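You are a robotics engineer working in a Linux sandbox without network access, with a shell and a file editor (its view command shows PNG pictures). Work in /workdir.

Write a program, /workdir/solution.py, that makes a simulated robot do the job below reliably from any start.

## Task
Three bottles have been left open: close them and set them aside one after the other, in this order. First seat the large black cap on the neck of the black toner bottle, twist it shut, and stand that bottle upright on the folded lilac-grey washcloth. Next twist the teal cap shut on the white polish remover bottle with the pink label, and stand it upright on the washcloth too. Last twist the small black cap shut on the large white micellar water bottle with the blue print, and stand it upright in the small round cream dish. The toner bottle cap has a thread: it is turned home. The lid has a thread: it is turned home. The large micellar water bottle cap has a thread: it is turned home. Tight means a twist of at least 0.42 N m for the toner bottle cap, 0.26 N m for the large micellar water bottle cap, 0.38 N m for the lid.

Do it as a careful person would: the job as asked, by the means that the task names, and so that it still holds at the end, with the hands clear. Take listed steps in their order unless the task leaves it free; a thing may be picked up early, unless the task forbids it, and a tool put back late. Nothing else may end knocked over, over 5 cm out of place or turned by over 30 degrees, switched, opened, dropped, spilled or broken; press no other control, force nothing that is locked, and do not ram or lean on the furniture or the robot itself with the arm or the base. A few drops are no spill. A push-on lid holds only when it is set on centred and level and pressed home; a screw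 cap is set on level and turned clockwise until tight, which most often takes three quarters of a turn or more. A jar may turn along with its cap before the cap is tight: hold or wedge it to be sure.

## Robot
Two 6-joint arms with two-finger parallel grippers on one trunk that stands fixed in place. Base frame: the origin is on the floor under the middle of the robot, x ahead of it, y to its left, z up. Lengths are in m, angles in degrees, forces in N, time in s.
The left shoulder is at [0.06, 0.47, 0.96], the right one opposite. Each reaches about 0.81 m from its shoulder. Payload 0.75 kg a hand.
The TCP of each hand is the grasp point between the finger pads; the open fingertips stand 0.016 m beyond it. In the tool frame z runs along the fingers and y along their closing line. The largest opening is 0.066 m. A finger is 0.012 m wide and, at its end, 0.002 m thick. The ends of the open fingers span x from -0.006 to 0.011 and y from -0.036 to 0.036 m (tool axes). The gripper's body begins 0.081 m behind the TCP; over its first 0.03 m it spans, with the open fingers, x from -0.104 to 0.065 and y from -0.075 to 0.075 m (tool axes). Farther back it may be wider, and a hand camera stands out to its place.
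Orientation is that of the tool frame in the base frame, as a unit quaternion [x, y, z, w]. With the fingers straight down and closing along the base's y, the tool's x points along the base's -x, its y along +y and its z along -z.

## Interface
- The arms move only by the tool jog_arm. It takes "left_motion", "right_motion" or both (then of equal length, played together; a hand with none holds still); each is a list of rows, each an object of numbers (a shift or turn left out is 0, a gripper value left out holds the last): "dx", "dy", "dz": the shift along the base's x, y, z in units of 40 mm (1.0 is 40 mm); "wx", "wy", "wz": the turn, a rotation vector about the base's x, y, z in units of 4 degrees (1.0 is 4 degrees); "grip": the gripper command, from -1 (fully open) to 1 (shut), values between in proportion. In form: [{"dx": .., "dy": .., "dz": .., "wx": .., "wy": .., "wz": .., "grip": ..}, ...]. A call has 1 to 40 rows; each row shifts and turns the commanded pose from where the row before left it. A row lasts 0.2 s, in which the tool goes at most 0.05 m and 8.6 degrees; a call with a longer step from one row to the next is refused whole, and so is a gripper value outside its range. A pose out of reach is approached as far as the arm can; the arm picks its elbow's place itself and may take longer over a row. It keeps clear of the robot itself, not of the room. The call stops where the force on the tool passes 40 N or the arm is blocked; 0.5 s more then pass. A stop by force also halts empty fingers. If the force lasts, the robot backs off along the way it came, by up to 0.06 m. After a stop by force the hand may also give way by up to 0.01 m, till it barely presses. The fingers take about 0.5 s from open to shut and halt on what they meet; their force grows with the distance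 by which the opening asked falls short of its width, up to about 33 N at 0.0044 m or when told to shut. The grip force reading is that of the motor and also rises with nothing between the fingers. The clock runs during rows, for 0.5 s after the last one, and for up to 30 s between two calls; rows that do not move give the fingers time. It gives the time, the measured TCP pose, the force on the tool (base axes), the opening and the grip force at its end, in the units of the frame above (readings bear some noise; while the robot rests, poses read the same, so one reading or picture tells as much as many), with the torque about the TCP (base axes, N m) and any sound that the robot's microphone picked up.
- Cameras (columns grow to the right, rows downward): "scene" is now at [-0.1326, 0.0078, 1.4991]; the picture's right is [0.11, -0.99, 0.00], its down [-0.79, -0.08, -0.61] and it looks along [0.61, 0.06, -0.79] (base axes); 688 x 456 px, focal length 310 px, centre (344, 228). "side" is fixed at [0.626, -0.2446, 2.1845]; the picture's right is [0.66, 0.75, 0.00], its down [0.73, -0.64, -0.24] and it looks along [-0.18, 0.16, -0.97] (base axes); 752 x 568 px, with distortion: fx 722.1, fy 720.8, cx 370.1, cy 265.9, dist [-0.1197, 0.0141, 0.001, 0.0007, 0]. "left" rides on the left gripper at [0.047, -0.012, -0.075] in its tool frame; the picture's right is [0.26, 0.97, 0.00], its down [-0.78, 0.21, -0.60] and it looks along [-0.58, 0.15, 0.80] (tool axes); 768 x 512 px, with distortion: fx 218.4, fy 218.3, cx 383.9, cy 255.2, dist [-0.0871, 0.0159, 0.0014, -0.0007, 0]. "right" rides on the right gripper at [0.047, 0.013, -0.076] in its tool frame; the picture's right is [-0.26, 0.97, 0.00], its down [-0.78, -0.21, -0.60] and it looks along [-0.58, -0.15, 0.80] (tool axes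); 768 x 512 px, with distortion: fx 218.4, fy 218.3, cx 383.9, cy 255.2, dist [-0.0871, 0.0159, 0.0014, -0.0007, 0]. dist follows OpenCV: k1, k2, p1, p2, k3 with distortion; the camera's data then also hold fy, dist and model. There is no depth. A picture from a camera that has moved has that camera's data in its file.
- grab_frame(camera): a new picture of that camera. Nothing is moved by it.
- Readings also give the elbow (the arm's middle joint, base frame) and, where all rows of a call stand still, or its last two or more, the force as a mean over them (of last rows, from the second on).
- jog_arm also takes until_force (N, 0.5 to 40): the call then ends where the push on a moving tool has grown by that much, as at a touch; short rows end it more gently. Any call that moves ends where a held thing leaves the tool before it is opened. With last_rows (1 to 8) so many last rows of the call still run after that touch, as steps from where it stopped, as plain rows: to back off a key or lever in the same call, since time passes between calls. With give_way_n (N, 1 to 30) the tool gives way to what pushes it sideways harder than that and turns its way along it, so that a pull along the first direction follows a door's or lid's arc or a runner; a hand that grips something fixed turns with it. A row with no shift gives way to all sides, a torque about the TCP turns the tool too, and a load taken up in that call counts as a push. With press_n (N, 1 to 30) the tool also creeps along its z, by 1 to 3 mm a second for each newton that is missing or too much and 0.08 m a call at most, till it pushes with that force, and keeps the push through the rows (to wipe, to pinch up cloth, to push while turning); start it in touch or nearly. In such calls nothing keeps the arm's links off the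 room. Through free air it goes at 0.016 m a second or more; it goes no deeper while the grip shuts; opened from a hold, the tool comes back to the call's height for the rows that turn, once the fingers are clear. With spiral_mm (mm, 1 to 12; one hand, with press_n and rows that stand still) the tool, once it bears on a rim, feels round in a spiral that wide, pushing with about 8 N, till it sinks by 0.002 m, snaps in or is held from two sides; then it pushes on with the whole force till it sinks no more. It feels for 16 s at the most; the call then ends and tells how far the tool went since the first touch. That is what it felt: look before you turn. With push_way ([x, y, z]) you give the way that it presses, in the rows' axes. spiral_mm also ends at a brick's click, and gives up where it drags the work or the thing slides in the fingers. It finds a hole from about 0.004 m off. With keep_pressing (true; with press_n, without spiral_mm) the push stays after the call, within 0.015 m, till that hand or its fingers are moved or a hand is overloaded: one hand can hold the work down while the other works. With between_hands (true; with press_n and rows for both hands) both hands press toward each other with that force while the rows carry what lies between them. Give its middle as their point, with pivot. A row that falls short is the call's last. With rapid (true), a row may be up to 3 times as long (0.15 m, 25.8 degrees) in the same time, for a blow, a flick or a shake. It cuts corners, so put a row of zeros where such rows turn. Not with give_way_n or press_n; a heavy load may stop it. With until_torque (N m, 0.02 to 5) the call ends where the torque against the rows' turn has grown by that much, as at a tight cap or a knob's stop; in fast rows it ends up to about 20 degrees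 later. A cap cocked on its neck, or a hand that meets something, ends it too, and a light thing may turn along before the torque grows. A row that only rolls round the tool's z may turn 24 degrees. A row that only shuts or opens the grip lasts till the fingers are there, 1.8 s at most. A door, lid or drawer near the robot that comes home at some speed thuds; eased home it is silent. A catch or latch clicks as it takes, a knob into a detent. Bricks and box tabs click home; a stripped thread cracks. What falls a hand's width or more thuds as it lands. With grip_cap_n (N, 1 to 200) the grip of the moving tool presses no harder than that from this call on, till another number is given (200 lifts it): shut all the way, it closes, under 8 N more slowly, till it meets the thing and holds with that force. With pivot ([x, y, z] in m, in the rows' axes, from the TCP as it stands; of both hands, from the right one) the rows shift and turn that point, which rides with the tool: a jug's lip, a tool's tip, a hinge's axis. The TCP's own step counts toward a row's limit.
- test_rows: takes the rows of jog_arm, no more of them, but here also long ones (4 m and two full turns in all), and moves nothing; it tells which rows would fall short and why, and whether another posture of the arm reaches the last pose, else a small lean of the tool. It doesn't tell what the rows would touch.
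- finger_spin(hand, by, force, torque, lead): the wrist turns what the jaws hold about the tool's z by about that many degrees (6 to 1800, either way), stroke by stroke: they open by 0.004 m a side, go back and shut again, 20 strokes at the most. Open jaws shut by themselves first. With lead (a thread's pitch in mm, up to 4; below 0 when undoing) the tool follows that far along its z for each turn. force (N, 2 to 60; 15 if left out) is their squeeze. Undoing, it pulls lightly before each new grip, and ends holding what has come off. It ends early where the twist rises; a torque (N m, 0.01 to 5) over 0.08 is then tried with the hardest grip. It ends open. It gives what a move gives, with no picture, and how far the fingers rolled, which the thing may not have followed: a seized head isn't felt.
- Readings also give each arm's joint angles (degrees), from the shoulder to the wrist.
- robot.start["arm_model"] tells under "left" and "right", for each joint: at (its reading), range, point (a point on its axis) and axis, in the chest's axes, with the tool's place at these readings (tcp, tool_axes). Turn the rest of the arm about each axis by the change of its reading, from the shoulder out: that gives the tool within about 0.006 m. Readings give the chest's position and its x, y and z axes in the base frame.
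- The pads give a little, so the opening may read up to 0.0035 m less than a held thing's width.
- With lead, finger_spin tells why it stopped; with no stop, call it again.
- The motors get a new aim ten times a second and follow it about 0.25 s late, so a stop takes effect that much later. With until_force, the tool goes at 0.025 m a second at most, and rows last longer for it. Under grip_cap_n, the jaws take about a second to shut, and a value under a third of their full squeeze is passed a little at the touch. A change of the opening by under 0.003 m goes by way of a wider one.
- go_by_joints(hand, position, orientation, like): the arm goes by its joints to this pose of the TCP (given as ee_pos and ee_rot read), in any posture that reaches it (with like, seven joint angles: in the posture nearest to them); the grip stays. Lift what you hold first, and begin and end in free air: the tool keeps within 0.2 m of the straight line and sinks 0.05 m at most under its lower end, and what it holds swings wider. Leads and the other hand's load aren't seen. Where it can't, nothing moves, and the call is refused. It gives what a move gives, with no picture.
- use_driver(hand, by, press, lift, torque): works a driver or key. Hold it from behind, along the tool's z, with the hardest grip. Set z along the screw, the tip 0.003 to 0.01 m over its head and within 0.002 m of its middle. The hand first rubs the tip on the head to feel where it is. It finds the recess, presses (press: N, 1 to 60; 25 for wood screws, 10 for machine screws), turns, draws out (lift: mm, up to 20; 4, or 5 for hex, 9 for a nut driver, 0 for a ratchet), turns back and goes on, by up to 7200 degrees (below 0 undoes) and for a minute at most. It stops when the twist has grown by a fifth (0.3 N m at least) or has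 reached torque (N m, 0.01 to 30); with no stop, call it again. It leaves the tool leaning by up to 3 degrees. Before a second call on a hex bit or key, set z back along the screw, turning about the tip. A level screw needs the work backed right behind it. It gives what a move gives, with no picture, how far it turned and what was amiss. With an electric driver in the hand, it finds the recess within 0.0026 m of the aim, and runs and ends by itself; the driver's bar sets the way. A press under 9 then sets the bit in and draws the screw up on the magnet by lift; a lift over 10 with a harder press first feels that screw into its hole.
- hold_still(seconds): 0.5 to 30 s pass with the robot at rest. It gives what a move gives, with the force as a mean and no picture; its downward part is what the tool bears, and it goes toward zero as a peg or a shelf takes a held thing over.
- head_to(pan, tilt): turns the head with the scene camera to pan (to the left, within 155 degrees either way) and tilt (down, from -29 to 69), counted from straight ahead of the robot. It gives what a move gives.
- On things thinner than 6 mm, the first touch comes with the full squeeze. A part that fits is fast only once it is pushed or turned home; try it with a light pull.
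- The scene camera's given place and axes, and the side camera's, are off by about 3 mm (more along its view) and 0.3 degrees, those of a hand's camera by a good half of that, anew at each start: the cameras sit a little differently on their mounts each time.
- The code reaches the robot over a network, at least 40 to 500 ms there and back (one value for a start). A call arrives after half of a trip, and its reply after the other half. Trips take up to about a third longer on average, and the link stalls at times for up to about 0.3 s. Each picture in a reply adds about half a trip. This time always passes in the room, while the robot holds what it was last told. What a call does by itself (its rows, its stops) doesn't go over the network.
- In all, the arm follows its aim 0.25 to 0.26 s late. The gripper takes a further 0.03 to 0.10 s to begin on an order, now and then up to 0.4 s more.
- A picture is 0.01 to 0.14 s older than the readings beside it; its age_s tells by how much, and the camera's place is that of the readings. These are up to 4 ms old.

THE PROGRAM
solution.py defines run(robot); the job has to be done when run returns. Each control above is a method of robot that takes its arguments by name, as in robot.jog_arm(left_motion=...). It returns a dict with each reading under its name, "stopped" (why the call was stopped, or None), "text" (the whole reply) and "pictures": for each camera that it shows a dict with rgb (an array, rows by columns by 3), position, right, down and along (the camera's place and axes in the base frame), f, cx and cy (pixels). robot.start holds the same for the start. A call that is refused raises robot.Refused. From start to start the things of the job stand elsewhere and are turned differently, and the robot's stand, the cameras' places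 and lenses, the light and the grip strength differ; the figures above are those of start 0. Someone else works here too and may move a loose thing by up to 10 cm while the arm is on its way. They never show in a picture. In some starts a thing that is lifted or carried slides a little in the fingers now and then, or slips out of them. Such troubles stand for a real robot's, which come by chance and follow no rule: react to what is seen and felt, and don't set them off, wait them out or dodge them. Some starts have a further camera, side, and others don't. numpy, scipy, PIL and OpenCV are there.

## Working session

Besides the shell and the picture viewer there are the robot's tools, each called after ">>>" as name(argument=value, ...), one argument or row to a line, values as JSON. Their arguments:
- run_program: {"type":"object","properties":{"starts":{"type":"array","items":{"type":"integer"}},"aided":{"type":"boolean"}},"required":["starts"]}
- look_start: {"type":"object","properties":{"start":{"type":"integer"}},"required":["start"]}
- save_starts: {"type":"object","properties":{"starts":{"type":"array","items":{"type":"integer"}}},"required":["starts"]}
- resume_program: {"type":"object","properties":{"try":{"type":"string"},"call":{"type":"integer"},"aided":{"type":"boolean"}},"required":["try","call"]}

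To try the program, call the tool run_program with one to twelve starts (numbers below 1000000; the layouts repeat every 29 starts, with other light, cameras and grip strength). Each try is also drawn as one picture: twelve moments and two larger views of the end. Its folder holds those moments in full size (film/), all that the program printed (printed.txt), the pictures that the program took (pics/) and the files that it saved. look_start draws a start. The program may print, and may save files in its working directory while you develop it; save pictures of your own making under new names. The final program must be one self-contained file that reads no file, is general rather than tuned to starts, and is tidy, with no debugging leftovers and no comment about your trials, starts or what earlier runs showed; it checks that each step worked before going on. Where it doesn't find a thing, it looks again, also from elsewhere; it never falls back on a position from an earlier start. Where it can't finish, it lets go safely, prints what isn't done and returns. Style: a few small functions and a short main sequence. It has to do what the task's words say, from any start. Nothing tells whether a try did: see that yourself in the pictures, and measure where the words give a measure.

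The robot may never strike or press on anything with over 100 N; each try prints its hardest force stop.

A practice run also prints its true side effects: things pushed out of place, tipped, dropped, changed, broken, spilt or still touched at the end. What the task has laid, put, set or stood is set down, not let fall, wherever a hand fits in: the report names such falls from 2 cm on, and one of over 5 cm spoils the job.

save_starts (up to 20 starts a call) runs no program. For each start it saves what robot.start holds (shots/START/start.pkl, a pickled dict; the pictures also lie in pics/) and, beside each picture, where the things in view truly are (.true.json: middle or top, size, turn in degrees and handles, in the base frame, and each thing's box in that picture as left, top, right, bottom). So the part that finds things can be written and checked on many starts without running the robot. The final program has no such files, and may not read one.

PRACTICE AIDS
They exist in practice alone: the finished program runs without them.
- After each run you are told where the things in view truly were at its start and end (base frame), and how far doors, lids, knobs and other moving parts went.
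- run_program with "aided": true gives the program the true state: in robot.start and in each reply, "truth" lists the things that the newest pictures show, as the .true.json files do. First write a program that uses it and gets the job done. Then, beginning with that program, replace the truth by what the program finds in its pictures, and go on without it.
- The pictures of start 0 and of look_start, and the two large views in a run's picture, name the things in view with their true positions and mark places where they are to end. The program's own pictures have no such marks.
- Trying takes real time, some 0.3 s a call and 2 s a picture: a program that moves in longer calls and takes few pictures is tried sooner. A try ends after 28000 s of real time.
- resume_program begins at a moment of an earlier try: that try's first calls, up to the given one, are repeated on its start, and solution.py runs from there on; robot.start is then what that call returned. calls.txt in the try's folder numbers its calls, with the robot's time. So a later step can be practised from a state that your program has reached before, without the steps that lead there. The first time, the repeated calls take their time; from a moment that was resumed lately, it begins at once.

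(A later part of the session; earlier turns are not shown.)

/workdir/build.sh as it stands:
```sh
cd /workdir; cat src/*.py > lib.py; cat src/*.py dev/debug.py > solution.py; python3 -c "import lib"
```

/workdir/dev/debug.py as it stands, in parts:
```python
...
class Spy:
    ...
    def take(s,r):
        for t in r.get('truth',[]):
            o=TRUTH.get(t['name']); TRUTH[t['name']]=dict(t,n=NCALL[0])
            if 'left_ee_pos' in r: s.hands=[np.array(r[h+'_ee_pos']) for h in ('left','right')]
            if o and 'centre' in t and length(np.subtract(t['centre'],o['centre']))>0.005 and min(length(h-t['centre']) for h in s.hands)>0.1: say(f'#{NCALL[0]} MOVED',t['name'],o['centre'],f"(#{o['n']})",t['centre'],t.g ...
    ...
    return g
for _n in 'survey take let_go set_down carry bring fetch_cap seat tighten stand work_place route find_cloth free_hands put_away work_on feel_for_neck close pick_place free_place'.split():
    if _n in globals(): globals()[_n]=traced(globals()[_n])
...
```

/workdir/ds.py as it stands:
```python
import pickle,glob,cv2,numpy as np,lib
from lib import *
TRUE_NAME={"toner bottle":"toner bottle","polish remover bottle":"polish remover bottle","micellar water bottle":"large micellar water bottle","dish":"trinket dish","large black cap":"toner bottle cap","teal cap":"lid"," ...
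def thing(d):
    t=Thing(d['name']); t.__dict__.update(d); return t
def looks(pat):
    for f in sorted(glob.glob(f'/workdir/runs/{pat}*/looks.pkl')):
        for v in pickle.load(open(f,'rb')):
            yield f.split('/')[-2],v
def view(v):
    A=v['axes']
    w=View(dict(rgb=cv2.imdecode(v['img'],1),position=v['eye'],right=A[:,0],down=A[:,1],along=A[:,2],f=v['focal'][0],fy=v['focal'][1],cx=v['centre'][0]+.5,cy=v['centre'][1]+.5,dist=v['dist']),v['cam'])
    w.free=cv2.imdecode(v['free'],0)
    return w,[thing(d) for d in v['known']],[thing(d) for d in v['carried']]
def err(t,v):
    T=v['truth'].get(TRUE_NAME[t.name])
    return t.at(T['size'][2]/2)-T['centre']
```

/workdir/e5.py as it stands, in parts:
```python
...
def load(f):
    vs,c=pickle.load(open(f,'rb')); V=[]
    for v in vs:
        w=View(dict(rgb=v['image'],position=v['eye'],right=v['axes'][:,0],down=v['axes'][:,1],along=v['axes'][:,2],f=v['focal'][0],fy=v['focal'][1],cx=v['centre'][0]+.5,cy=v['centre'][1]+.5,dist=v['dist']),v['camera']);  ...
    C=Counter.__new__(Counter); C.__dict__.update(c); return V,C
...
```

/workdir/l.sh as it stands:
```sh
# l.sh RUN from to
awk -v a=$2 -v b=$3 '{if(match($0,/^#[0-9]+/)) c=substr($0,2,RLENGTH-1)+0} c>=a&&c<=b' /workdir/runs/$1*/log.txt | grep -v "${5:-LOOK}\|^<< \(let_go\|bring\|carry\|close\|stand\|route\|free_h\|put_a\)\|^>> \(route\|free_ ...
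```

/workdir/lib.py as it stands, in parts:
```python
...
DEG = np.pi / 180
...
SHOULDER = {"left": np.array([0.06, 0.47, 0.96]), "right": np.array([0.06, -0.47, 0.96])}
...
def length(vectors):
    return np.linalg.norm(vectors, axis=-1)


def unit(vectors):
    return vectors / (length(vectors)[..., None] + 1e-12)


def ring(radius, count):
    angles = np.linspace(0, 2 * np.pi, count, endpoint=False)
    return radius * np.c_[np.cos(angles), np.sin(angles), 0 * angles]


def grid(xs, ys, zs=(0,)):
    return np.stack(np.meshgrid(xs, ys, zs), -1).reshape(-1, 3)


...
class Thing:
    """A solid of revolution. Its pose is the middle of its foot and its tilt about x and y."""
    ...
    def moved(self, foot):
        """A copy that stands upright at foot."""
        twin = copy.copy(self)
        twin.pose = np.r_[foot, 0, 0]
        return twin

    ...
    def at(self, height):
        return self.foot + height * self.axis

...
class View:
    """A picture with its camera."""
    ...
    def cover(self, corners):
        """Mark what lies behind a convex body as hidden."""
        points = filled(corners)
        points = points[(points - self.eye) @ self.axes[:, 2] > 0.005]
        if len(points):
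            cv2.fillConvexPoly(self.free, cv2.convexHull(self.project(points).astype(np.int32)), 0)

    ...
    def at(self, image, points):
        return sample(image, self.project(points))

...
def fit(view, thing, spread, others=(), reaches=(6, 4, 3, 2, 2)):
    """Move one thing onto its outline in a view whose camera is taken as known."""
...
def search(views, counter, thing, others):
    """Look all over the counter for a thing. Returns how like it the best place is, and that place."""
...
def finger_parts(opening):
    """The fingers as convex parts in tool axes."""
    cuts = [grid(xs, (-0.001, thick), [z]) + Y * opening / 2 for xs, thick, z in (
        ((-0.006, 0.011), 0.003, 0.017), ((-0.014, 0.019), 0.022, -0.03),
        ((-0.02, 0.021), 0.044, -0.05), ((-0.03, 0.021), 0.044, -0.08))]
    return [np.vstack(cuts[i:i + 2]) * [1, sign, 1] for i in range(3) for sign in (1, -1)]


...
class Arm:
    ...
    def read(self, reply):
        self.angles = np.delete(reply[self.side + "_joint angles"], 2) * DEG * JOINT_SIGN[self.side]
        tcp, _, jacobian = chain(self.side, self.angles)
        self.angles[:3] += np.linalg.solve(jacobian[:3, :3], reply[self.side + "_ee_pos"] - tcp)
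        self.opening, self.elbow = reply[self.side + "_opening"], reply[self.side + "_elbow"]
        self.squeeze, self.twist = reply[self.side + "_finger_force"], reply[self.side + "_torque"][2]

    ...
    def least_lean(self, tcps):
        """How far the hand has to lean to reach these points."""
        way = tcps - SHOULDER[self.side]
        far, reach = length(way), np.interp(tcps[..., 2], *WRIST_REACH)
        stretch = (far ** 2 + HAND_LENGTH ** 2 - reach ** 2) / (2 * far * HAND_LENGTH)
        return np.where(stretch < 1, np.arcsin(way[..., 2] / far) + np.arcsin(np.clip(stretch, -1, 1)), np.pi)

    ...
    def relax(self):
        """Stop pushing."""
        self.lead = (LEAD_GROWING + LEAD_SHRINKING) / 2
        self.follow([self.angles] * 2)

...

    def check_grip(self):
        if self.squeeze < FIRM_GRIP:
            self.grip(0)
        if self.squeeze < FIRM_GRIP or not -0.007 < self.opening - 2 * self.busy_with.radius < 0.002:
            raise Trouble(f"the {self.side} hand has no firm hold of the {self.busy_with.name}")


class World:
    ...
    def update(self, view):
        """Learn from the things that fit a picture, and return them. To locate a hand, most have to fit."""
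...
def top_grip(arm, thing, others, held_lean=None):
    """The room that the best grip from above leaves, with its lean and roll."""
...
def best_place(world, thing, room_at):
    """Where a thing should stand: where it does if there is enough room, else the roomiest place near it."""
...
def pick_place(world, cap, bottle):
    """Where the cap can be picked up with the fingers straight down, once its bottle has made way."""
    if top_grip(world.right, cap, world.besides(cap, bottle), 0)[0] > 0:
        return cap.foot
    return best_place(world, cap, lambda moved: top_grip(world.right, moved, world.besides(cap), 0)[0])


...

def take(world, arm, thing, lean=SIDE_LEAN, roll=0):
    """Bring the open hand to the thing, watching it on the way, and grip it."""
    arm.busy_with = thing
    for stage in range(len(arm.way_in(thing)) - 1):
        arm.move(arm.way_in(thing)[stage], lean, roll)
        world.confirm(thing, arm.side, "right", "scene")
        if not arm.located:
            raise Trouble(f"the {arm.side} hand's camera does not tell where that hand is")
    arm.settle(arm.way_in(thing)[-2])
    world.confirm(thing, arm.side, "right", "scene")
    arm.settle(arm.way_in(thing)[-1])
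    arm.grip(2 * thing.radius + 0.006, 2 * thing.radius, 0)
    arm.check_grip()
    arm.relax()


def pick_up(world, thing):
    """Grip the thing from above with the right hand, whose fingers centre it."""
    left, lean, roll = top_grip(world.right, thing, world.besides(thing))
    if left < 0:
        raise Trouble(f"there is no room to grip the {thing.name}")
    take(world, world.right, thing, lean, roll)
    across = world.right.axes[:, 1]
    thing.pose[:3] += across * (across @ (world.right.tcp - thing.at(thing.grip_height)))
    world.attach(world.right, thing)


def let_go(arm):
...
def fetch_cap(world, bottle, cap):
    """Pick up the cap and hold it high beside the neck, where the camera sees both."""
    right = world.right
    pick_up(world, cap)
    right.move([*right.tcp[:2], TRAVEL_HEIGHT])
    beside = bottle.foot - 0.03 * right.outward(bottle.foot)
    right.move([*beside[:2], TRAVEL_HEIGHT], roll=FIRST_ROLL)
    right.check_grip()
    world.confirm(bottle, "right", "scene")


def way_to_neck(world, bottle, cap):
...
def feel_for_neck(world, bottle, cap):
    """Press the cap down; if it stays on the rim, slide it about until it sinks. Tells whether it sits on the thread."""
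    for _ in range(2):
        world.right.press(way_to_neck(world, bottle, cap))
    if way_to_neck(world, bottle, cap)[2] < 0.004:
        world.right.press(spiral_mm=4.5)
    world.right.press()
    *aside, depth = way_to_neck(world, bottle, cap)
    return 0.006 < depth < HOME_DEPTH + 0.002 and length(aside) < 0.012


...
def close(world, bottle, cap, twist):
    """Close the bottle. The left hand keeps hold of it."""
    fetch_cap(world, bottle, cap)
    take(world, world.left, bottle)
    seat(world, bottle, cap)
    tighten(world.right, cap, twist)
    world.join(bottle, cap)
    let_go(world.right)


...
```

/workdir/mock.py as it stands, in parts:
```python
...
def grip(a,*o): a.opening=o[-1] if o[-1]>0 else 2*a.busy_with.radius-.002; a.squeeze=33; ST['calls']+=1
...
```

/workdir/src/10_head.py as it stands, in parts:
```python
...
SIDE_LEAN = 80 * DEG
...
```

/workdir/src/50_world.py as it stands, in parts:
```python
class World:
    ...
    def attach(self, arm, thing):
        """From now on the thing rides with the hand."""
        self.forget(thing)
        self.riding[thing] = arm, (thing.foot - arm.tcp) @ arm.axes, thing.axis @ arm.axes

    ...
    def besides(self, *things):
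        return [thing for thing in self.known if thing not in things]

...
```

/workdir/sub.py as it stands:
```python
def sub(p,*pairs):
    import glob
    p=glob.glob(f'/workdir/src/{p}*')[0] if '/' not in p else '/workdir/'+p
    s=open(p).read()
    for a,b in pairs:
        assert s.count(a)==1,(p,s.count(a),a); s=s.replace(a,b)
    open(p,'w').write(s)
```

```bash
cd /workdir && ls runs/028_start13/fit_18*; python3 m.py 028_start13 2 700 "500,400,1050,800" 'fit_182*' 'fit_184*'; for d in runs/02[678]*; do grep -h "HELD.* cap" $d/log.txt | sed -E 's/ +/ /g' | cut -c1-150; done | awk '{print}' | sed -E 's/foot \[[^]]*\]//; s/yaw.*//' | sort | awk 'NR%3==0' | head -40; cat m.py
```

```text
runs/028_start13/fit_182_right.jpg
runs/028_start13/fit_184_right.jpg
 HELD large black cap True 0.66 [ 1. 0.3 34.7] [-0.044 0. -0.999]  err[-0.5 0.1 -1.3] 
 HELD large black cap True 0.72 [ 0.7 -1.5 37.9] [-0.011 0.005 -1. ]  err[7.5 7. 1.3] 
 HELD large black cap True 0.79 [ 0.9 -1.5 31.9] [-0.03 -0. -1. ]  err[ 4.3 5.5 -0.1] 
 HELD large black cap True 0.80 [-0.9 -1.7 30. ] [-0.004 -0.006 -1. ]  err[-1. -2.6 0.4] 
 HELD large black cap True 0.82 [-0.2 -1.6 32.8] [-0.007 -0.005 -1. ]  err[-1.1 -3.4 -0.1] 
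 HELD large black cap True 0.83 [-1.7 1.8 32.3] [-0.012 0.005 -1. ]  err[-0.5 -2.6 -0.1] 
 HELD large black cap True 0.85 [ 1.2 1.4 31.8] [-0.01 0.002 -1. ]  err[ 3.3 -5.4 0.6] 
 HELD large black cap True 0.86 [ 0.1 -2.2 31.6] [-0.011 0.003 -1. ]  err[8.1 0. 0.2] 
 HELD large black cap True 0.88 [-1.6 1.3 31.2] [-0.002 0.005 -1. ]  err[-2.8 -2.2 -0.2] 
 HELD large black cap True 0.89 [-1.7 0.2 31.1] [-0.007 -0.011 -1. ]  err[ 3.9 -5.8 -0.6] 
 HELD large black cap True 0.93 [ 1. -0.6 30.5] [-0.018 -0.001 -1. ]  err[-3.4 -2. -0.3] 
 HELD large black cap True 0.94 [ 0.3 -0.9 39.1] [-0.108 0.003 -0.994]  err[ 6. 7.7 -1.1] 
 HELD small black cap True 0.56 [-0.7 2. 17.3] [-0.006 -0.005 -1. ]  err[ 0.1 1.4 -1.2] 
 HELD small black cap True 0.61 [-0.4 1.7 17.2] [-0.002 -0.005 -1. ]  err[-0.4 -1.6 -0.1] 
 HELD small black cap True 0.66 [ 0.1 1.5 17.5] [-0.02 0.002 -1. ]  err[-1.3 0.8 0.6] 
 HELD small black cap True 0.68 [ 0.4 -2.3 21.5] [-0.015 -0.001 -1. ]  err[ 6.2 1.4 -0.7] 
 HELD small black cap True 0.70 [-3.7 0.3 18.1] [-0.007 -0.006 -1. ]  err[ 0.4 -2.2 0.4] 
 HELD small black cap True 0.72 [-2. -1.6 17.6] [ 0.001 0.003 -1. ]  err[-2.8 -4.1 -1. ] 
 HELD small black cap True 0.73 [-1.8 -1.1 16.3] [-0.009 0.008 -1. ]  err[2.5 8.1 1.4] 
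 HELD small black cap True 0.78 [ 0.1 0.6 17.4] [-0.002 -0.003 -1. ]  err[-0.3 0. -0.3] 
 HELD small black cap True 0.80 [-0.8 -1.2 17.8] [ 0.004 -0.007 -1. ]  err[-2.5 2. -1.3] 
 HELD small black cap True 0.90 [ 3.5 0.5 17.8] [-0.228 -0.005 -0.974]  err[-0.3 1.7 0.7] 
 HELD small black cap True 0.97 [ 5.6 0.3 17.9] [-0.234 -0.006 -0.972]  err[-0.8 1.4 0.6] 
 HELD small black cap True 1.00 [ 3.7 -0.3 18.4] [-0.23 -0.003 -0.973]  err[0. 2.2 0.1] 
 HELD small black cap True 1.00 [ 5.8 0.4 18.1] [-0.245 -0.007 -0.969]  err[0.5 2.1 0.2] 
 HELD teal cap True 0.71 [-1. 1. 25.4] [-0.01 0.001 -1. ]  err[-2.4 0.8 -6. ] 
 HELD teal cap True 0.79 [-0.5 -2.4 19.7] [ 0.008 -0.018 -1. ]  err[ 7.2 -0.1 0.5] 
 HELD teal cap True 0.83 [-0.2 -0.1 23.9] [-0.042 0.018 -0.999]  err[-0. 1.8 -5.7] 
 HELD teal cap True 0.84 [-1.8 -1.9 17. ] [ 0.01 0.004 -1. ]  err[-2. -3.6 0.4] 
 HELD teal cap True 0.88 [ 1.5 0.5 18.4] [ 0.017 0.018 -1. ]  err[ 2.4 -3.7 -0.9] 
 HELD teal cap True 0.89 [-1.1 1.2 19.7] [ 0.005 0.018 -1. ]  err[-2. 0.7 -2. ] 
 HELD teal cap True 0.90 [-2.1 -0.7 18.8] [ 0.002 0.007 -1. ]  err[ 3.2 -0.9 -0.1] 
 HELD teal cap True 0.93 [ 1. -0.6 18. ] [ 0.009 -0.01 -1. ]  err[-4.6 -0.2 -0.2] 
 HELD teal cap True 0.95 [ 0.5 1.3 18. ] [ 0.006 0.015 -1. ]  err[-0.8 0.7 -0.8] 
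 HELD teal cap True 0.97 [ 1.4 -0.3 18.5] [ 0.015 -0.004 -1. ]  err[ 0.2 0.1 -0.4] 
 HELD teal cap True 1.00 [ 2.5 -0.5 19.5] [-0.216 0.006 -0.976]  err[ 0.9 1.2 -0.4] 
import sys,glob,cv2,numpy as np
# m.py run cols scale crop(x0,y0,x1,y1 fractions or -) patterns...
run=sorted(glob.glob(f'/workdir/runs/{sys.argv[1]}*'))[0]; n=int(sys.argv[2]); W=int(sys.argv[3])
c=[0,0,1,1] if sys.argv[4]=='-' else list(map(float,sys.argv[4].split(',')))
ims=[]
for p in sys.argv[5:]:
    for f in sorted(glob.glob(f'{run}/{p}')):
        im=cv2.imread(f); h,w=im.shape[:2]; im=im[int(c[1]*h):int(c[3]*h),int(c[0]*w):int(c[2]*w)]
        H=int(W*(c[3]-c[1])/(c[2]-c[0])*2/3); im=cv2.resize(im,(W,H),interpolation=cv2.INTER_AREA if im.shape[1]>W else cv2.INTER_CUBIC)
        cv2.putText(im,f.split('/')[-1][:-4],(4,14),0,.5,(0,255,255),1); ims.append(im)
while len(ims)%n: ims.append(ims[0]*0)
cv2.imwrite('/workdir/v.png',np.vstack([np.hstack(ims[i:i+n]) for i in range(0,len(ims),n)]))Traceback (most recent call last):
  File "/workdir/m.py", line 9, in <module>
    H=int(W*(c[3]-c[1])/(c[2]-c[0])*2/3); im=cv2.resize(im,(W,H),interpolation=cv2.INTER_AREA if im.shape[1]>W else cv2.INTER_CUBIC)
                                             ~~~~~~~~~~^^^^^^^^^^^^^^^^^^^^^^^^^^^^^^^^^^^^^^^^^^^^^^^^^^^^^^^^^^^^^^^^^^^^^^^^^^^^^
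cv2.error: OpenCV(4.12.0) /io/opencv/modules/imgproc/src/resize.cpp:4208: error: (-215:Assertion failed) !ssize.empty() in function 'resize'
```

View /workdir/v.png

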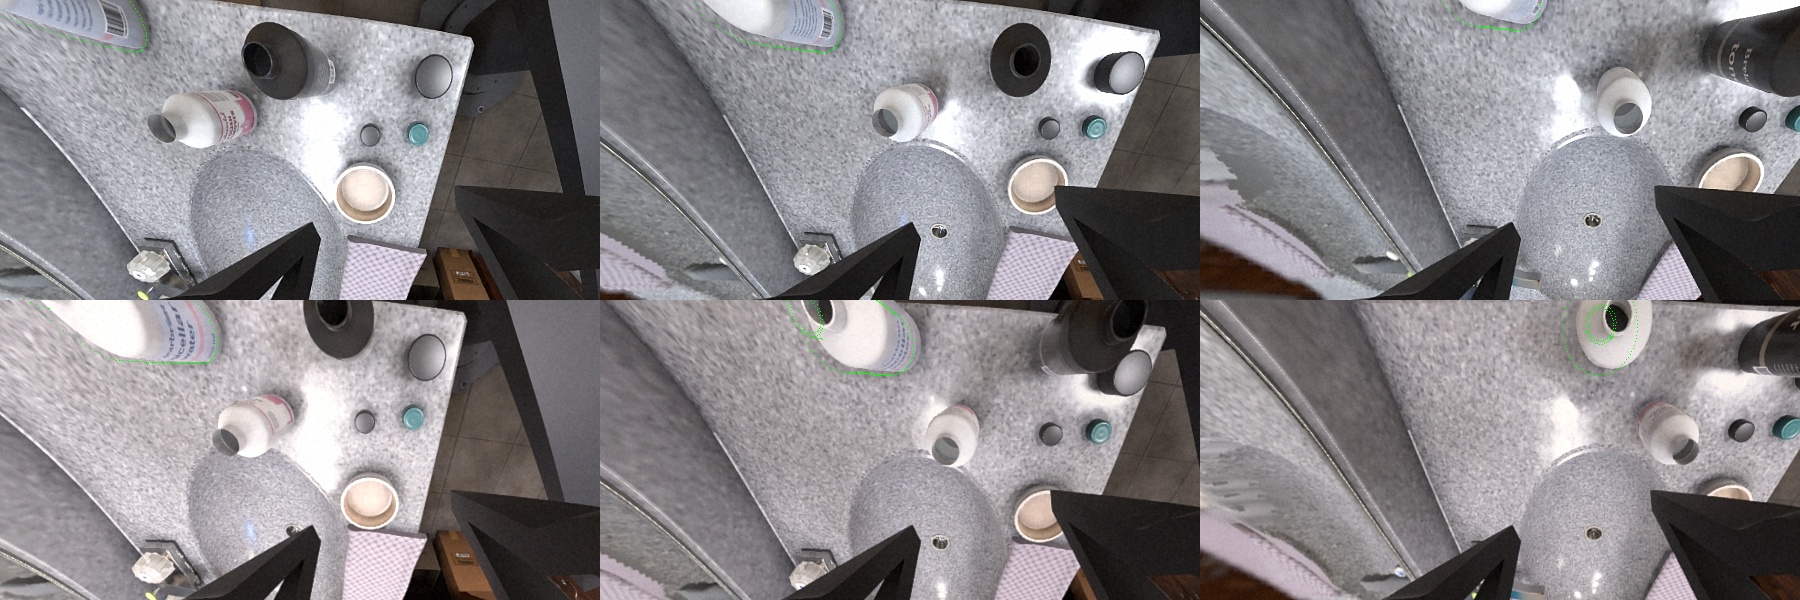

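```bash
cd /workdir && grep -H "HELD.* cap" runs/02[678]*/log.txt | python3 -c "
import sys,re,numpy as np
for l in sys.stdin:
    m=re.search(r'runs/(\S+)/log.txt:\s+HELD (.*) (True|False) (\S+) \[([^]]*)\].*err\[([^]]*)\]',l)
    e=np.array(m[6].split(),float)
    if abs(e[2])>2: print(m[1],m[2],m[4],m[5],e)
"; python3 m.py 028_start13 2 700 "0.3,0.35,0.7,0.8" 'fit_182*' 'fit_184*'
```

```text
026_start10 large black cap 0.54  2.1  0.9 34.9 [-2.7 -0.8  2.8]
027_start14 large black cap 0.88 -2.7  0.1 32.3 [ 3.1 -5.  -2.2]
028_start13 teal cap 0.71 -1.   1.  25.4 [-2.4  0.8 -6. ]
028_start13 teal cap 0.63 -2.1  0.8 24.9 [-1.2 -0.4 -6.7]
028_start13 teal cap 0.71 -1.8  0.7 25.  [-0.9  0.1 -3.8]
028_start13 teal cap 0.69 -0.8  0.2 24.6 [-2.   1.1 -6.3]
028_start13 teal cap 0.83 -0.2 -0.1 23.9 [-0.   1.8 -5.7]
028_start20 large black cap 0.69  1. -0. 37. [-2.  -0.3 -2.8]
```

View /workdir/v.png

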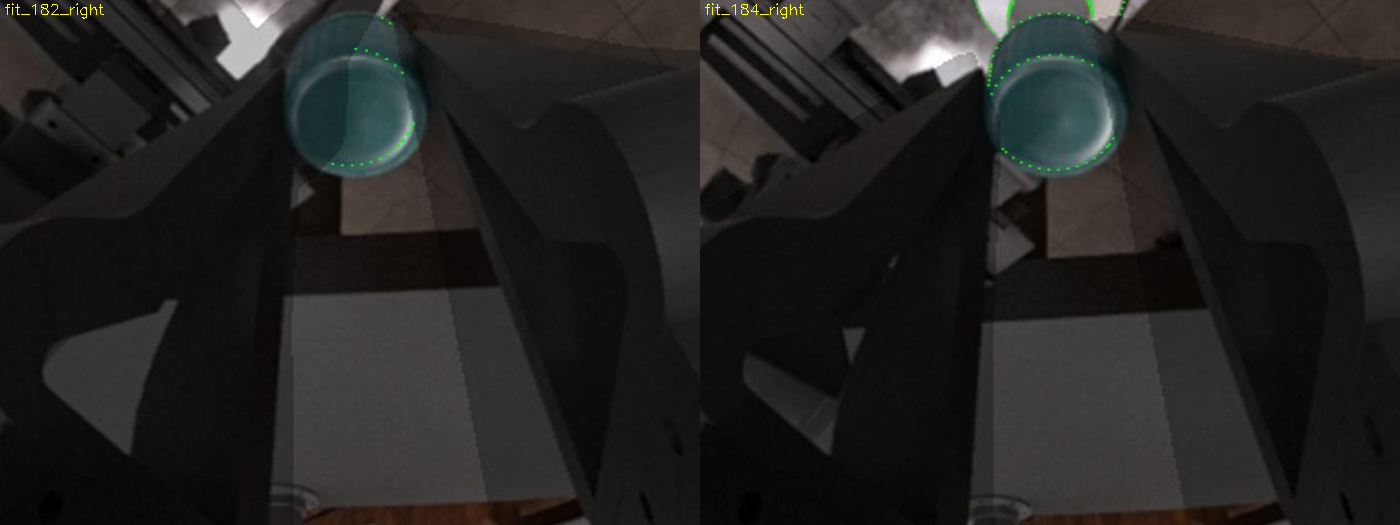

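```bash
cd /workdir && cat > e8.py <<'EOF'
import sys,glob,pickle,re,os,numpy as np,cv2
from lib import *
np.set_printoptions(precision=1,suppress=True,linewidth=200)
def mk(d):
    t=Thing.__new__(Thing); t.__dict__.update(d); t.pose=t.pose.copy(); return t
def view(v):
    w=View(dict(rgb=cv2.imdecode(v['img'],1),position=v['eye'],right=v['axes'][:,0],down=v['axes'][:,1],along=v['axes'][:,2],f=v['focal'][0],fy=v['focal'][1],cx=v['centre'][0]+.5,cy=v['centre'][1]+.5,dist=v['dist']),v['cam']); w.free=cv2.imdecode(v['free'],0); return w
if __name__=='__main__':
  name,tn=sys.argv[1],sys.argv[2]
  cache=f'/tmp/held_{name[:3]}.pkl'
  if not os.path.exists(cache):
    D=[]
    for d in sorted(glob.glob('runs/02[678]*')):
        L=open(d+'/log.txt').read().split('\n'); ns=[int(re.match(r'#(\d+)',L[i-1])[1]) for i,l in enumerate(L) if 'HELD '+name in l]
        if ns: D+=[(d,v) for v in pickle.load(open(d+'/looks.pkl','rb')) if v['n'] in ns]
    pickle.dump(D,open(cache,'wb'))
  D=pickle.load(open(cache,'rb')); V=[view(v) for d,v in D]
  for bore in eval(sys.argv[3]):
    E=[];M=[]
    for (d,v),w in zip(D,V):
        tcp,axes,op=v['tcp']['right']; w.free[:]=1
        for p in finger_parts(op): w.cover(p@axes.T+tcp)
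        thing=mk([c for c in v['carried'] if c['name']==name][0]); thing.bore=bore/1000; others=[mk(k) for k in v['known']]; expected=thing.pose.copy(); found=[]
        for shift in np.r_[grid([0], [0], -np.arange(0, 0.45 * thing.height, 0.005)), ring(0.002, 4)]:
            thing.pose[:] = expected + [*shift, 0, 0]
            match = fit(w, thing, [0.0015] * 3 + [3 * DEG] * 2, others)
            found.append((match - 0.5 * length(thing.foot - expected[:3]) / thing.height, match, thing.pose.copy()))
        _, match, thing.pose[:] = max(found, key=lambda item: item[0])
        T=v['truth'][tn]; E.append((thing.at(T['size'][2]/2)-T['centre'])[2]*1e3); M.append(match)
    print(bore,'z err',np.array(E),'sd',np.std(E).round(2),'match',np.mean(M).round(2),np.min(M).round(2))
EOF
python3 e8.py "teal cap" lid "(0,10,10.5,11,11.4)"
```

```text
0 z err [-0.8 -0.2 -0.3  0.1  0.5 -0.9 -2.  -0.8 -0.7 -0.5  0.4 -0.3 -1.2 -0.5 -0.4 -0.1 -6.  -6.7 -3.8 -6.3 -5.7 -0.8 -0.3 -0.  -0.9  0.1  0.1 -0.6 -0.4 -0.8 -0.4 -0.4 -0.9  0.2] sd 1.96 match 0.87 0.63
10 z err [-0.2 -0.  -0.3  0.2  1.4 -0.9 -1.7 -0.1 -0.1  0.1 -0.  -0.4 -0.7 -0.4 -0.2 -0.1 -5.6 -6.8 -3.7 -6.  -6.2 -0.3  0.1  0.1 -0.7  0.3  0.7 -0.6 -0.  -1.1  0.1 -0.2 -0.9  0.5] sd 2.04 match 0.73 0.39
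10.5 z err [-0.8 -0.9 -0.3  0.1  0.5 -0.9 -1.8 -0.5 -1.  -0.9 -0.3 -0.4 -0.8 -0.6 -0.4 -0.2 -6.1 -6.8 -3.8 -6.4 -5.8 -0.9 -0.5 -0.1 -0.9 -0.1  0.4 -0.9 -0.7 -1.1 -0.1 -0.5 -0.8  0.3] sd 1.95 match 0.78 0.46
11 z err [-0.4 -0.8 -0.3 -0.   0.5 -1.  -2.2 -0.4 -0.3 -0.5  0.4 -0.5 -1.3 -0.5 -0.4 -0.2 -5.8 -7.1 -3.7 -7.  -5.7 -0.4  0.8 -0.1 -1.  -0.1  0.5  0.4 -0.7 -0.3 -0.6 -0.4 -1.1  0.3] sd 2.07 match 0.69 0.53
11.4 z err [-0.8 -0.5 -0.2 -0.2  1.5 -0.8 -2.5 -0.8 -1.3 -0.5  0.5 -0.3 -1.7 -0.5 -0.3 -0.1 -5.9 -7.1 -4.4 -6.7 -6.2 -0.3 -0.  -0.  -1.3  0.5  0.5 -0.3 -0.1 -0.6 -0.4 -0.4 -0.8  0.4] sd 2.16 match 0.64 0.54
```

```bash
cd /workdir && sh l.sh 028_start13 150 168 250 XXX; python3 - <<'EOF'
import pickle,numpy as np
for d,v in pickle.load(open('/tmp/held_tea.pkl','rb')):
    if '028_start13' in d or '028_start14' in d:
        tcp,axes,op=v['tcp']['right']; c=v['carried'][0]; print(d,v['n'],((c['pose'][:3]-tcp)@axes*1e3).round(1),((np.array(v['truth']['lid']['centre'])-[0,0,.009]-tcp)@axes*1e3).round(1))
EOF
```

```text
#150 285s R16 p [.4187 -.0404 1.0345] F [-15.2 -18.6 -7.8] T-.02 o .0658 .0 q [2.5 81.6 -104.9] miss [1. -1.4 -4.2]
#151 LOOK right shift [.5 .1 -.2] [-. -.1 . ] dis=.97 tea=.92 sma=.90 ton=.83 pol=.78 [1.3 -. -. -2.5 -.9 -.1] [-3.5 -1.5 . ]
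#152 289s R9 p [.418 -.0368 .8677] F [4.6 3.9 5.5] T-.02 o .0658 .0 q [2.5 82.3 -105.4] miss [.7 2.8 -2.1]
#153 LOOK right shift [-.2 .5 -.3] [.1 . .1] dis=.93 tea=.82 sma=.67 pol=.82 [1.3 . -. -2.4 -1. -.2] [-3.5 -1.5 . ]
#154 291s R1 p [.4154 -.0397 .864] F [16.6 21.2 -3.2] T-.06 o .0658 .0 q [2.4 82.6 -105.4] miss [-1.8 .7 -6.2]
#155 292s R1 p [.4169 -.0415 .8686] F [-1.0 -1.3 -7.5] T.01 o .0658 .0 q [2.4 83.0 -105.4] miss [-.3 -1.1 -1.6]
#156 LOOK right shift [. -.1 -.5] [-. . .] dis=.96 tea=.91 sma=.78 pol=.78 [1.3 .1 -. -2.4 -1. -.2] [-3. -1.5 -.5]
#157 294s R4 p [.4184 -.0395 .8445] F [4.7 5.4 5.2] T.03 o .0658 .1 q [2.5 78.0 -105.4] miss [1.2 1. 4.4]
#158 295s R1 p [.4173 -.0408 .8376] F [-17.4 -20.9 .3] T.04 o .0658 .1 q [2.5 78.6 -105.4] miss [.1 -.3 -2.6]
#159 296s R1 p [.4175 -.0404 .8374] F [20.5 22.7 -.3] T.03 o .0656 .0 q [2.4 77.6 -105.4] miss [.3 .1 -2.7]
#160 297s R1 p [.4162 -.041 .8376] F [3.9 5.0 -5.9] T-.02 o .0658 .0 q [2.4 77.9 -105.3] miss [-1. -.5 -2.5]
#161 298s R1 p [.4155 -.0415 .8389] F [-4.1 -4.0 -7.2] T-.05 o .0658 .1 q [2.4 78.4 -105.3] miss [-1.6 -1. -1.2]
#162 300s R4g p [.4168 -.041 .8428] F [-6.9 -6.0 -6.0] T-.03 o .0262 33.5 q [2.3 79.0 -105.4]
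#163 302s R2 p [.4179 -.0405 .8459] F [-13.9 -15.9 -2.6] T.0 o .0262 33.1 q [2.2 79.5 -105.4] miss [1.1 .5 3.1]
<< take #163 | tea [.4157 -.0349 .82 ] err[-2.3 2.1 -6. ] yaw -134 tilt 0 z[.826 .844]
#164 304s R10 p [.4196 -.0398 1.04] F [17.5 21.5 9.0] T-.04 o .0262 32.8 q [2.6 81.3 -105.8] miss [1.7 .7 .4]
#165 307s R7 p [.4196 -.1459 1.0421] F [20.3 17.5 8.1] T.02 o .0262 33.2 q [2.4 98.2 -147.8] miss [. .9 1.6]
#166 LOOK right shift [.3 -.1 -. ] [-.1 -.1 -.1] dis=.98 sma=.91 pol=.93 [1.4 .1 -. -2.6 -1. -.1] [-3. -1.5 -.5]
<< fetch_cap #166 | pol [.4425 -.1221 .82 ] err[-.5 .9 .5] yaw -115 tilt 0 z[.82 .953] | tea [.4201 -.1415 1.0162] err[-1. 1.5 -5.8] yaw -100 tilt 0 z[1.022 1.04]
>> take #166 polish remover bottle
#167 313s L22 p [.3003 .0792 .9409] F [-5.7 10.7 2.3] T-.01 o .0658 .0 q [-.1 -54.5 .1] miss [.4 2.9 .8]
#168 LOOK left shift [.1 .1 .2] [-. -.1 .1] dis=.78 sma=.94 mic=.79 ton=.75 pol=.85 [.9 -.1 . -1.7 1.6 .9] [-2. .5 .5]

runs/028_start13 184 [-0.8 -0.1 25.3] [ 1.1  2.2 19.4]
runs/028_start13 198 [-1.   1.  25.4] [-1.4  1.1 18.3]
runs/028_start13 200 [-2.1  0.8 24.9] [-1.3  1.5 21.2]
runs/028_start13 202 [-1.8  0.7 25. ] [ 1.2  0.5 18.3]
runs/028_start13 204 [-0.8  0.2 24.6] [ 1.3  0.3 18.2]
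runs/028_start13 244 [ 1.7  0.1 17.6] [ 1.2  2.2 17.2]
runs/028_start14 172 [ 3.3 -0.  19.6] [ 1.4 -2.9 20.1]
```

```bash
cd /workdir && sh l.sh 028_start25 132 141 200; sh l.sh 028_start25 230 241 200; grep -h "<< feel_for_neck" runs/02[678]*/log.txt | python3 -c "
import sys,re,numpy as np
M={'ton':.156,'pol':.133,'mic':.134};D={}
for l in sys.stdin:
    m=re.findall(r'\| (\w+) \[([^]]*)\]',l); b,c=[np.array(x[1].split(),float) for x in m]
    D.setdefault(m[0][0],[]).append(round((b[2]+M[m[0][0]]-c[2])*1e3,1))
for k,v in D.items(): print(k,*sorted(v))
"
```

```text
#132 221s R4 p [.4246 -.1115 .9454] F [14.4 14.1 -1.5] T-.03 o .0467 32.9 q [-1.0 46.0 -.2] miss [.2 .1 3.6]
 HELD polish remover bottle True .66 [33.9 .4 74.3] [-.401 -.006 -.916] foot [.4243 -.1114 .8641] err[-.1 -.2 .6] yaw 80 tilt 0 z[.864 .997]
>> set_down #133 polish remover bottle
#134 223s R5 p [.4229 -.1123 .9138] F [.7 2.2 5.2] T-.01 o .0467 32.6 q [-1.3 39.8 -.1] miss [-1.7 -.4 6.5]
#135 224s R1 p [.4225 -.1139 .9032] F [-10.5 -9.7 -.5] T.07 o .0467 32.7 q [-1.0 39.9 -.2] miss [-2.1 -2. -4.1]
#136 225s R1 p [.4248 -.113 .9059] F [-1.3 -.7 -10.1] T-.06 o .0467 33.0 q [-1.0 40.1 -.2] miss [.2 -1.1 -1.4]
#137 228s R12 PRESS p [.4299 -.1088 .9018] F [.6 .7 11.5] T.05 o .0467 33.2 q [-1.2 34.9 -.2]
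>> let_go #137 polish remover bottle
#138 229s R2 p [.4313 -.1079 .9024] F [-.7 1.0 .9] T-.08 o .0467 33.5 q [-1.2 34.3 -.2] miss [1.4 .9 .6]
#139 231s R4g p [.4319 -.1081 .9028] F [-5.4 -3.3 -.2] T-.05 o .0657 .2 q [-1.2 34.3 -.2]
#140 233s R7 p [.4332 -.1086 1.0355] F [1.2 -.2 -8.5] T.01 o .0657 .0 q [-1.0 64.0 -.5] miss [1. -.4 -4.1]
<< set_down #140 | pol [.4327 -.106 .82 ] err[-.3 1. .5] yaw 80 tilt 0 z[.82 .953]
>> close #141 polish remover bottle teal cap
>> fetch_cap #141 polish remover bottle teal cap
>> take #141 teal cap


 HELD small black cap True 1.00 [4.1 -.3 17.9] [-.229 .006 -.973] foot [.3986 .0012 .8608] err[.8 1.4 -.2] yaw -136 tilt 1 z[.861 .88]
#231 374s R1 p [.3937 .0019 .884] F [16.5 22.6 -2.1] T.01 o .0243 32.7 q [-.8 64.0 .1] miss [1.2 1.7 4.8]
 HELD small black cap True 1.00 [5.7 .2 18.1] [-.234 . -.972] foot [.3924 .0015 .8645] err[-.6 .6 .5] yaw -136 tilt 0 z[.864 .882]
>> set_down #232 small black cap
#233 377s R5 p [.3935 .0029 .8553] F [.9 3.9 5.9] T.0 o .0243 33.3 q [-.8 58.9 .5] miss [.1 2.2 9.8]
#234 378s R2 p [.3928 -.0015 .8428] F [2.3 2.9 5.5] T.07 o .0243 33.7 q [-.8 59.9 .6] miss [-.7 -2.2 -2.7]
#235 379s R1 p [.3925 -.0016 .8419] F [-1.6 -.8 -7.0] T-.05 o .0243 33.3 q [-.6 59.7 .6] miss [-1. -2.3 -3.6]
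#236 380s R1 p [.3942 .0001 .8454] F [-1.3 -3.3 -6.6] T-.09 o .0243 33.2 q [-.6 59.9 .5] miss [.7 -.6 -.1]
#237 382s R12 PRESS p [.3981 .0063 .8403] F [6.3 7.6 12.3] T-.04 o .0243 33.2 q [-.7 55.5 .4]
>> let_go #237 small black cap
#238 384s R2 p [.3985 .0067 .8409] F [-9.0 -14.1 -1.3] T.01 o .0243 33.2 q [-.8 55.4 .4] miss [.4 .4 .6]
#239 385s R4g p [.3989 .007 .8412] F [-2.2 -3.6 -.1] T-.05 o .0659 .1 q [-.8 55.4 .4]
#240 388s R10 p [.3997 .009 1.0342] F [16.6 23.7 7.2] T.02 o .0659 .2 q [-1.1 72.7 .5] miss [.8 2.2 -6.3]
<< set_down #240 | sma [.3971 .0064 .82 ] err[-.9 .4 . ] yaw -137 tilt 0 z[.82 .838]
>> work_place #241 micellar water bottle small black cap
!! work_place #241 there is no room for the micellar water bottle
!! work_on #241 there is no room for the micellar water bottle
>> free_hands #241

ton 7.7 9.5 9.8 10.2 10.4 10.5 10.5 10.6 10.6 10.7 10.7 10.7 10.8 10.9 10.9 11.0 11.0 11.0 11.2 11.4 11.4 11.5 11.6 11.6 13.4
pol 0.4 6.2 11.1 11.2 11.2 11.2 11.3 11.4 11.4 11.4 11.5 11.5 11.6 11.6 11.7 11.7 11.7 11.8 11.9 11.9 11.9 12.2 12.2 12.6 12.7 12.7 13.0
mic 0.1 0.6 9.0 9.5 9.5 9.8 9.9 10.1 10.3 10.3 10.4 10.4 10.7 10.7 10.7 10.9 11.0 11.0 11.1 11.1 11.1 11.4 11.4 11.5 11.8 11.9 11.9 12.3
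```

```bash
cd /workdir && cat > e9.py <<'EOF'
import sys,glob,pickle,re,numpy as np
from lib import *
np.set_printoptions(precision=1,suppress=True,linewidth=200)
R={}
for d in sorted(glob.glob('runs/'+sys.argv[1]+'*')):
    L=open(d+'/log.txt').read().split('\n'); M={m[0]:m for m in pickle.load(open(d+'/moves.pkl','rb'))}; P={}; ctx=''
    for l in L:
        if l.startswith('>> set_down') or l.startswith('>> feel'): ctx=l.split()[1]
        m=re.match(r'#(\d+) \d+s (\w)\S* (.*)p \[([^]]*)\].* q \[([^]]*)\]',l)
        if m:
            n=int(m[1]); P[n]=np.array(eval(m[4])),np.array(eval(m[5]))
            if 'push_way' in m[3] and n-1 in M:
                _,side,q0,c0,path,q1,*_=M[n-1]; up=path[-1][1]-([q0,*path][-2])[1]<0; out=unit((P[n][0]-SHOULDER[side])*[1,1,0]); dp=P[n][0]-P[n-1][0]
                R.setdefault((ctx,side,bool(up)),[]).append((dp@out*1e3,dp[2]*1e3,P[n][1][1]-P[n-1][1][1]))
for k,v in sorted(R.items()): v=np.array(v); print(k,len(v),'mean',v.mean(0),'sd',v.std(0),'max',np.abs(v).max(0))
EOF
python3 e9.py '02[678]'
```

```text
('feel_for_neck', 'right', False) 39 mean [  0.1 -12.7  -2.8] sd [0.9 5.  0.8] max [ 2.8 18.7  4.9]
('feel_for_neck', 'right', True) 41 mean [ -0.7 -10.2  -4.1] sd [1.3 5.2 1.1] max [ 3.1 17.1  6.4]
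('set_down', 'left', False) 71 mean [ 1.3 -9.1 -2.7] sd [0.8 3.2 0.5] max [ 2.8 17.   3.7]
('set_down', 'left', True) 4 mean [ 1.5 -8.2 -4.2] sd [0.6 1.8 1.2] max [ 2.3 10.6  5.3]
('set_down', 'right', False) 52 mean [ 1.9 -6.6 -1.6] sd [1.6 2.3 0.4] max [ 5.3 11.8  2.6]
('set_down', 'right', True) 11 mean [ 3.2 -4.4 -3.5] sd [2.8 1.5 1. ] max [7.3 6.9 5.2]
```

```bash
cd /workdir && python3 - <<'EOF'
from sub import sub
sub('70',('''def take(world, arm, thing, lean=SIDE_LEAN, roll=0):
    """Bring the open hand to the thing, watching it on the way, and grip it."""''','''def reach_for(world, arm, thing, lean, roll):
    """Bring the open fingers round the thing, watching it on the way."""'''),
('''    arm.grip(2 * thing.radius + 0.006, 2 * thing.radius, 0)
    arm.check_grip()
    arm.relax()
''','''

def hold(world, bottle):
    """Grip the bottle from the side with the left hand."""
    reach_for(world, world.left, bottle, SIDE_LEAN, 0)
    world.left.clasp()
'''),
("    take(world, world.right, thing, lean, roll)\n","    reach_for(world, world.right, thing, lean, roll)\n"),
("    world.attach(world.right, thing)\n","    world.attach(world.right, thing)\n    world.right.clasp()\n"),
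("    take(world, world.left, bottle)\n    seat","    hold(world, bottle)\n    seat"),
("        take(world, world.left, bottle)\n","        hold(world, bottle)\n"),
("0.006 < depth","0.007 < depth"))
sub('40',('''    def check_grip(self):''','''    def clasp(self):
        """Shut the fingers gently on what is between them."""
        width = 2 * self.busy_with.radius
        self.grip(width + 0.006, width, 0)
        self.check_grip()
        self.relax()

    def check_grip(self):'''))
sub('60',('''    if top_grip(world.right, cap, world.besides(cap, bottle), 0)[0] > 0:
        return cap.foot
    return best_place(world, cap, lambda moved: top_grip(world.right, moved, world.besides(cap), 0)[0])
''','''    right = world.right
    if top_grip(right, cap, world.besides(cap, bottle), 0)[0] > 0:
        return cap.foot

    def room_at(moved):
        return top_grip(right, moved, world.besides(cap), 0)[0] if right.least_lean(moved.at(0.1)) < 0 else -1

    return best_place(world, cap, room_at)
'''))
sub('dev/debug.py',("'survey take let_go","'survey hold pick_up let_go"))
EOF
sh build.sh; timeout 300 python3 mock.py 25 25
```

```text
25 6s (0.001, 'right', 'mic', 'press') l^60 tea>23(L12) r^40 pol>73(L24) r^40 l^40!3 sma>24(L12) r^40 mic>157(L0) r^40 l^60
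```

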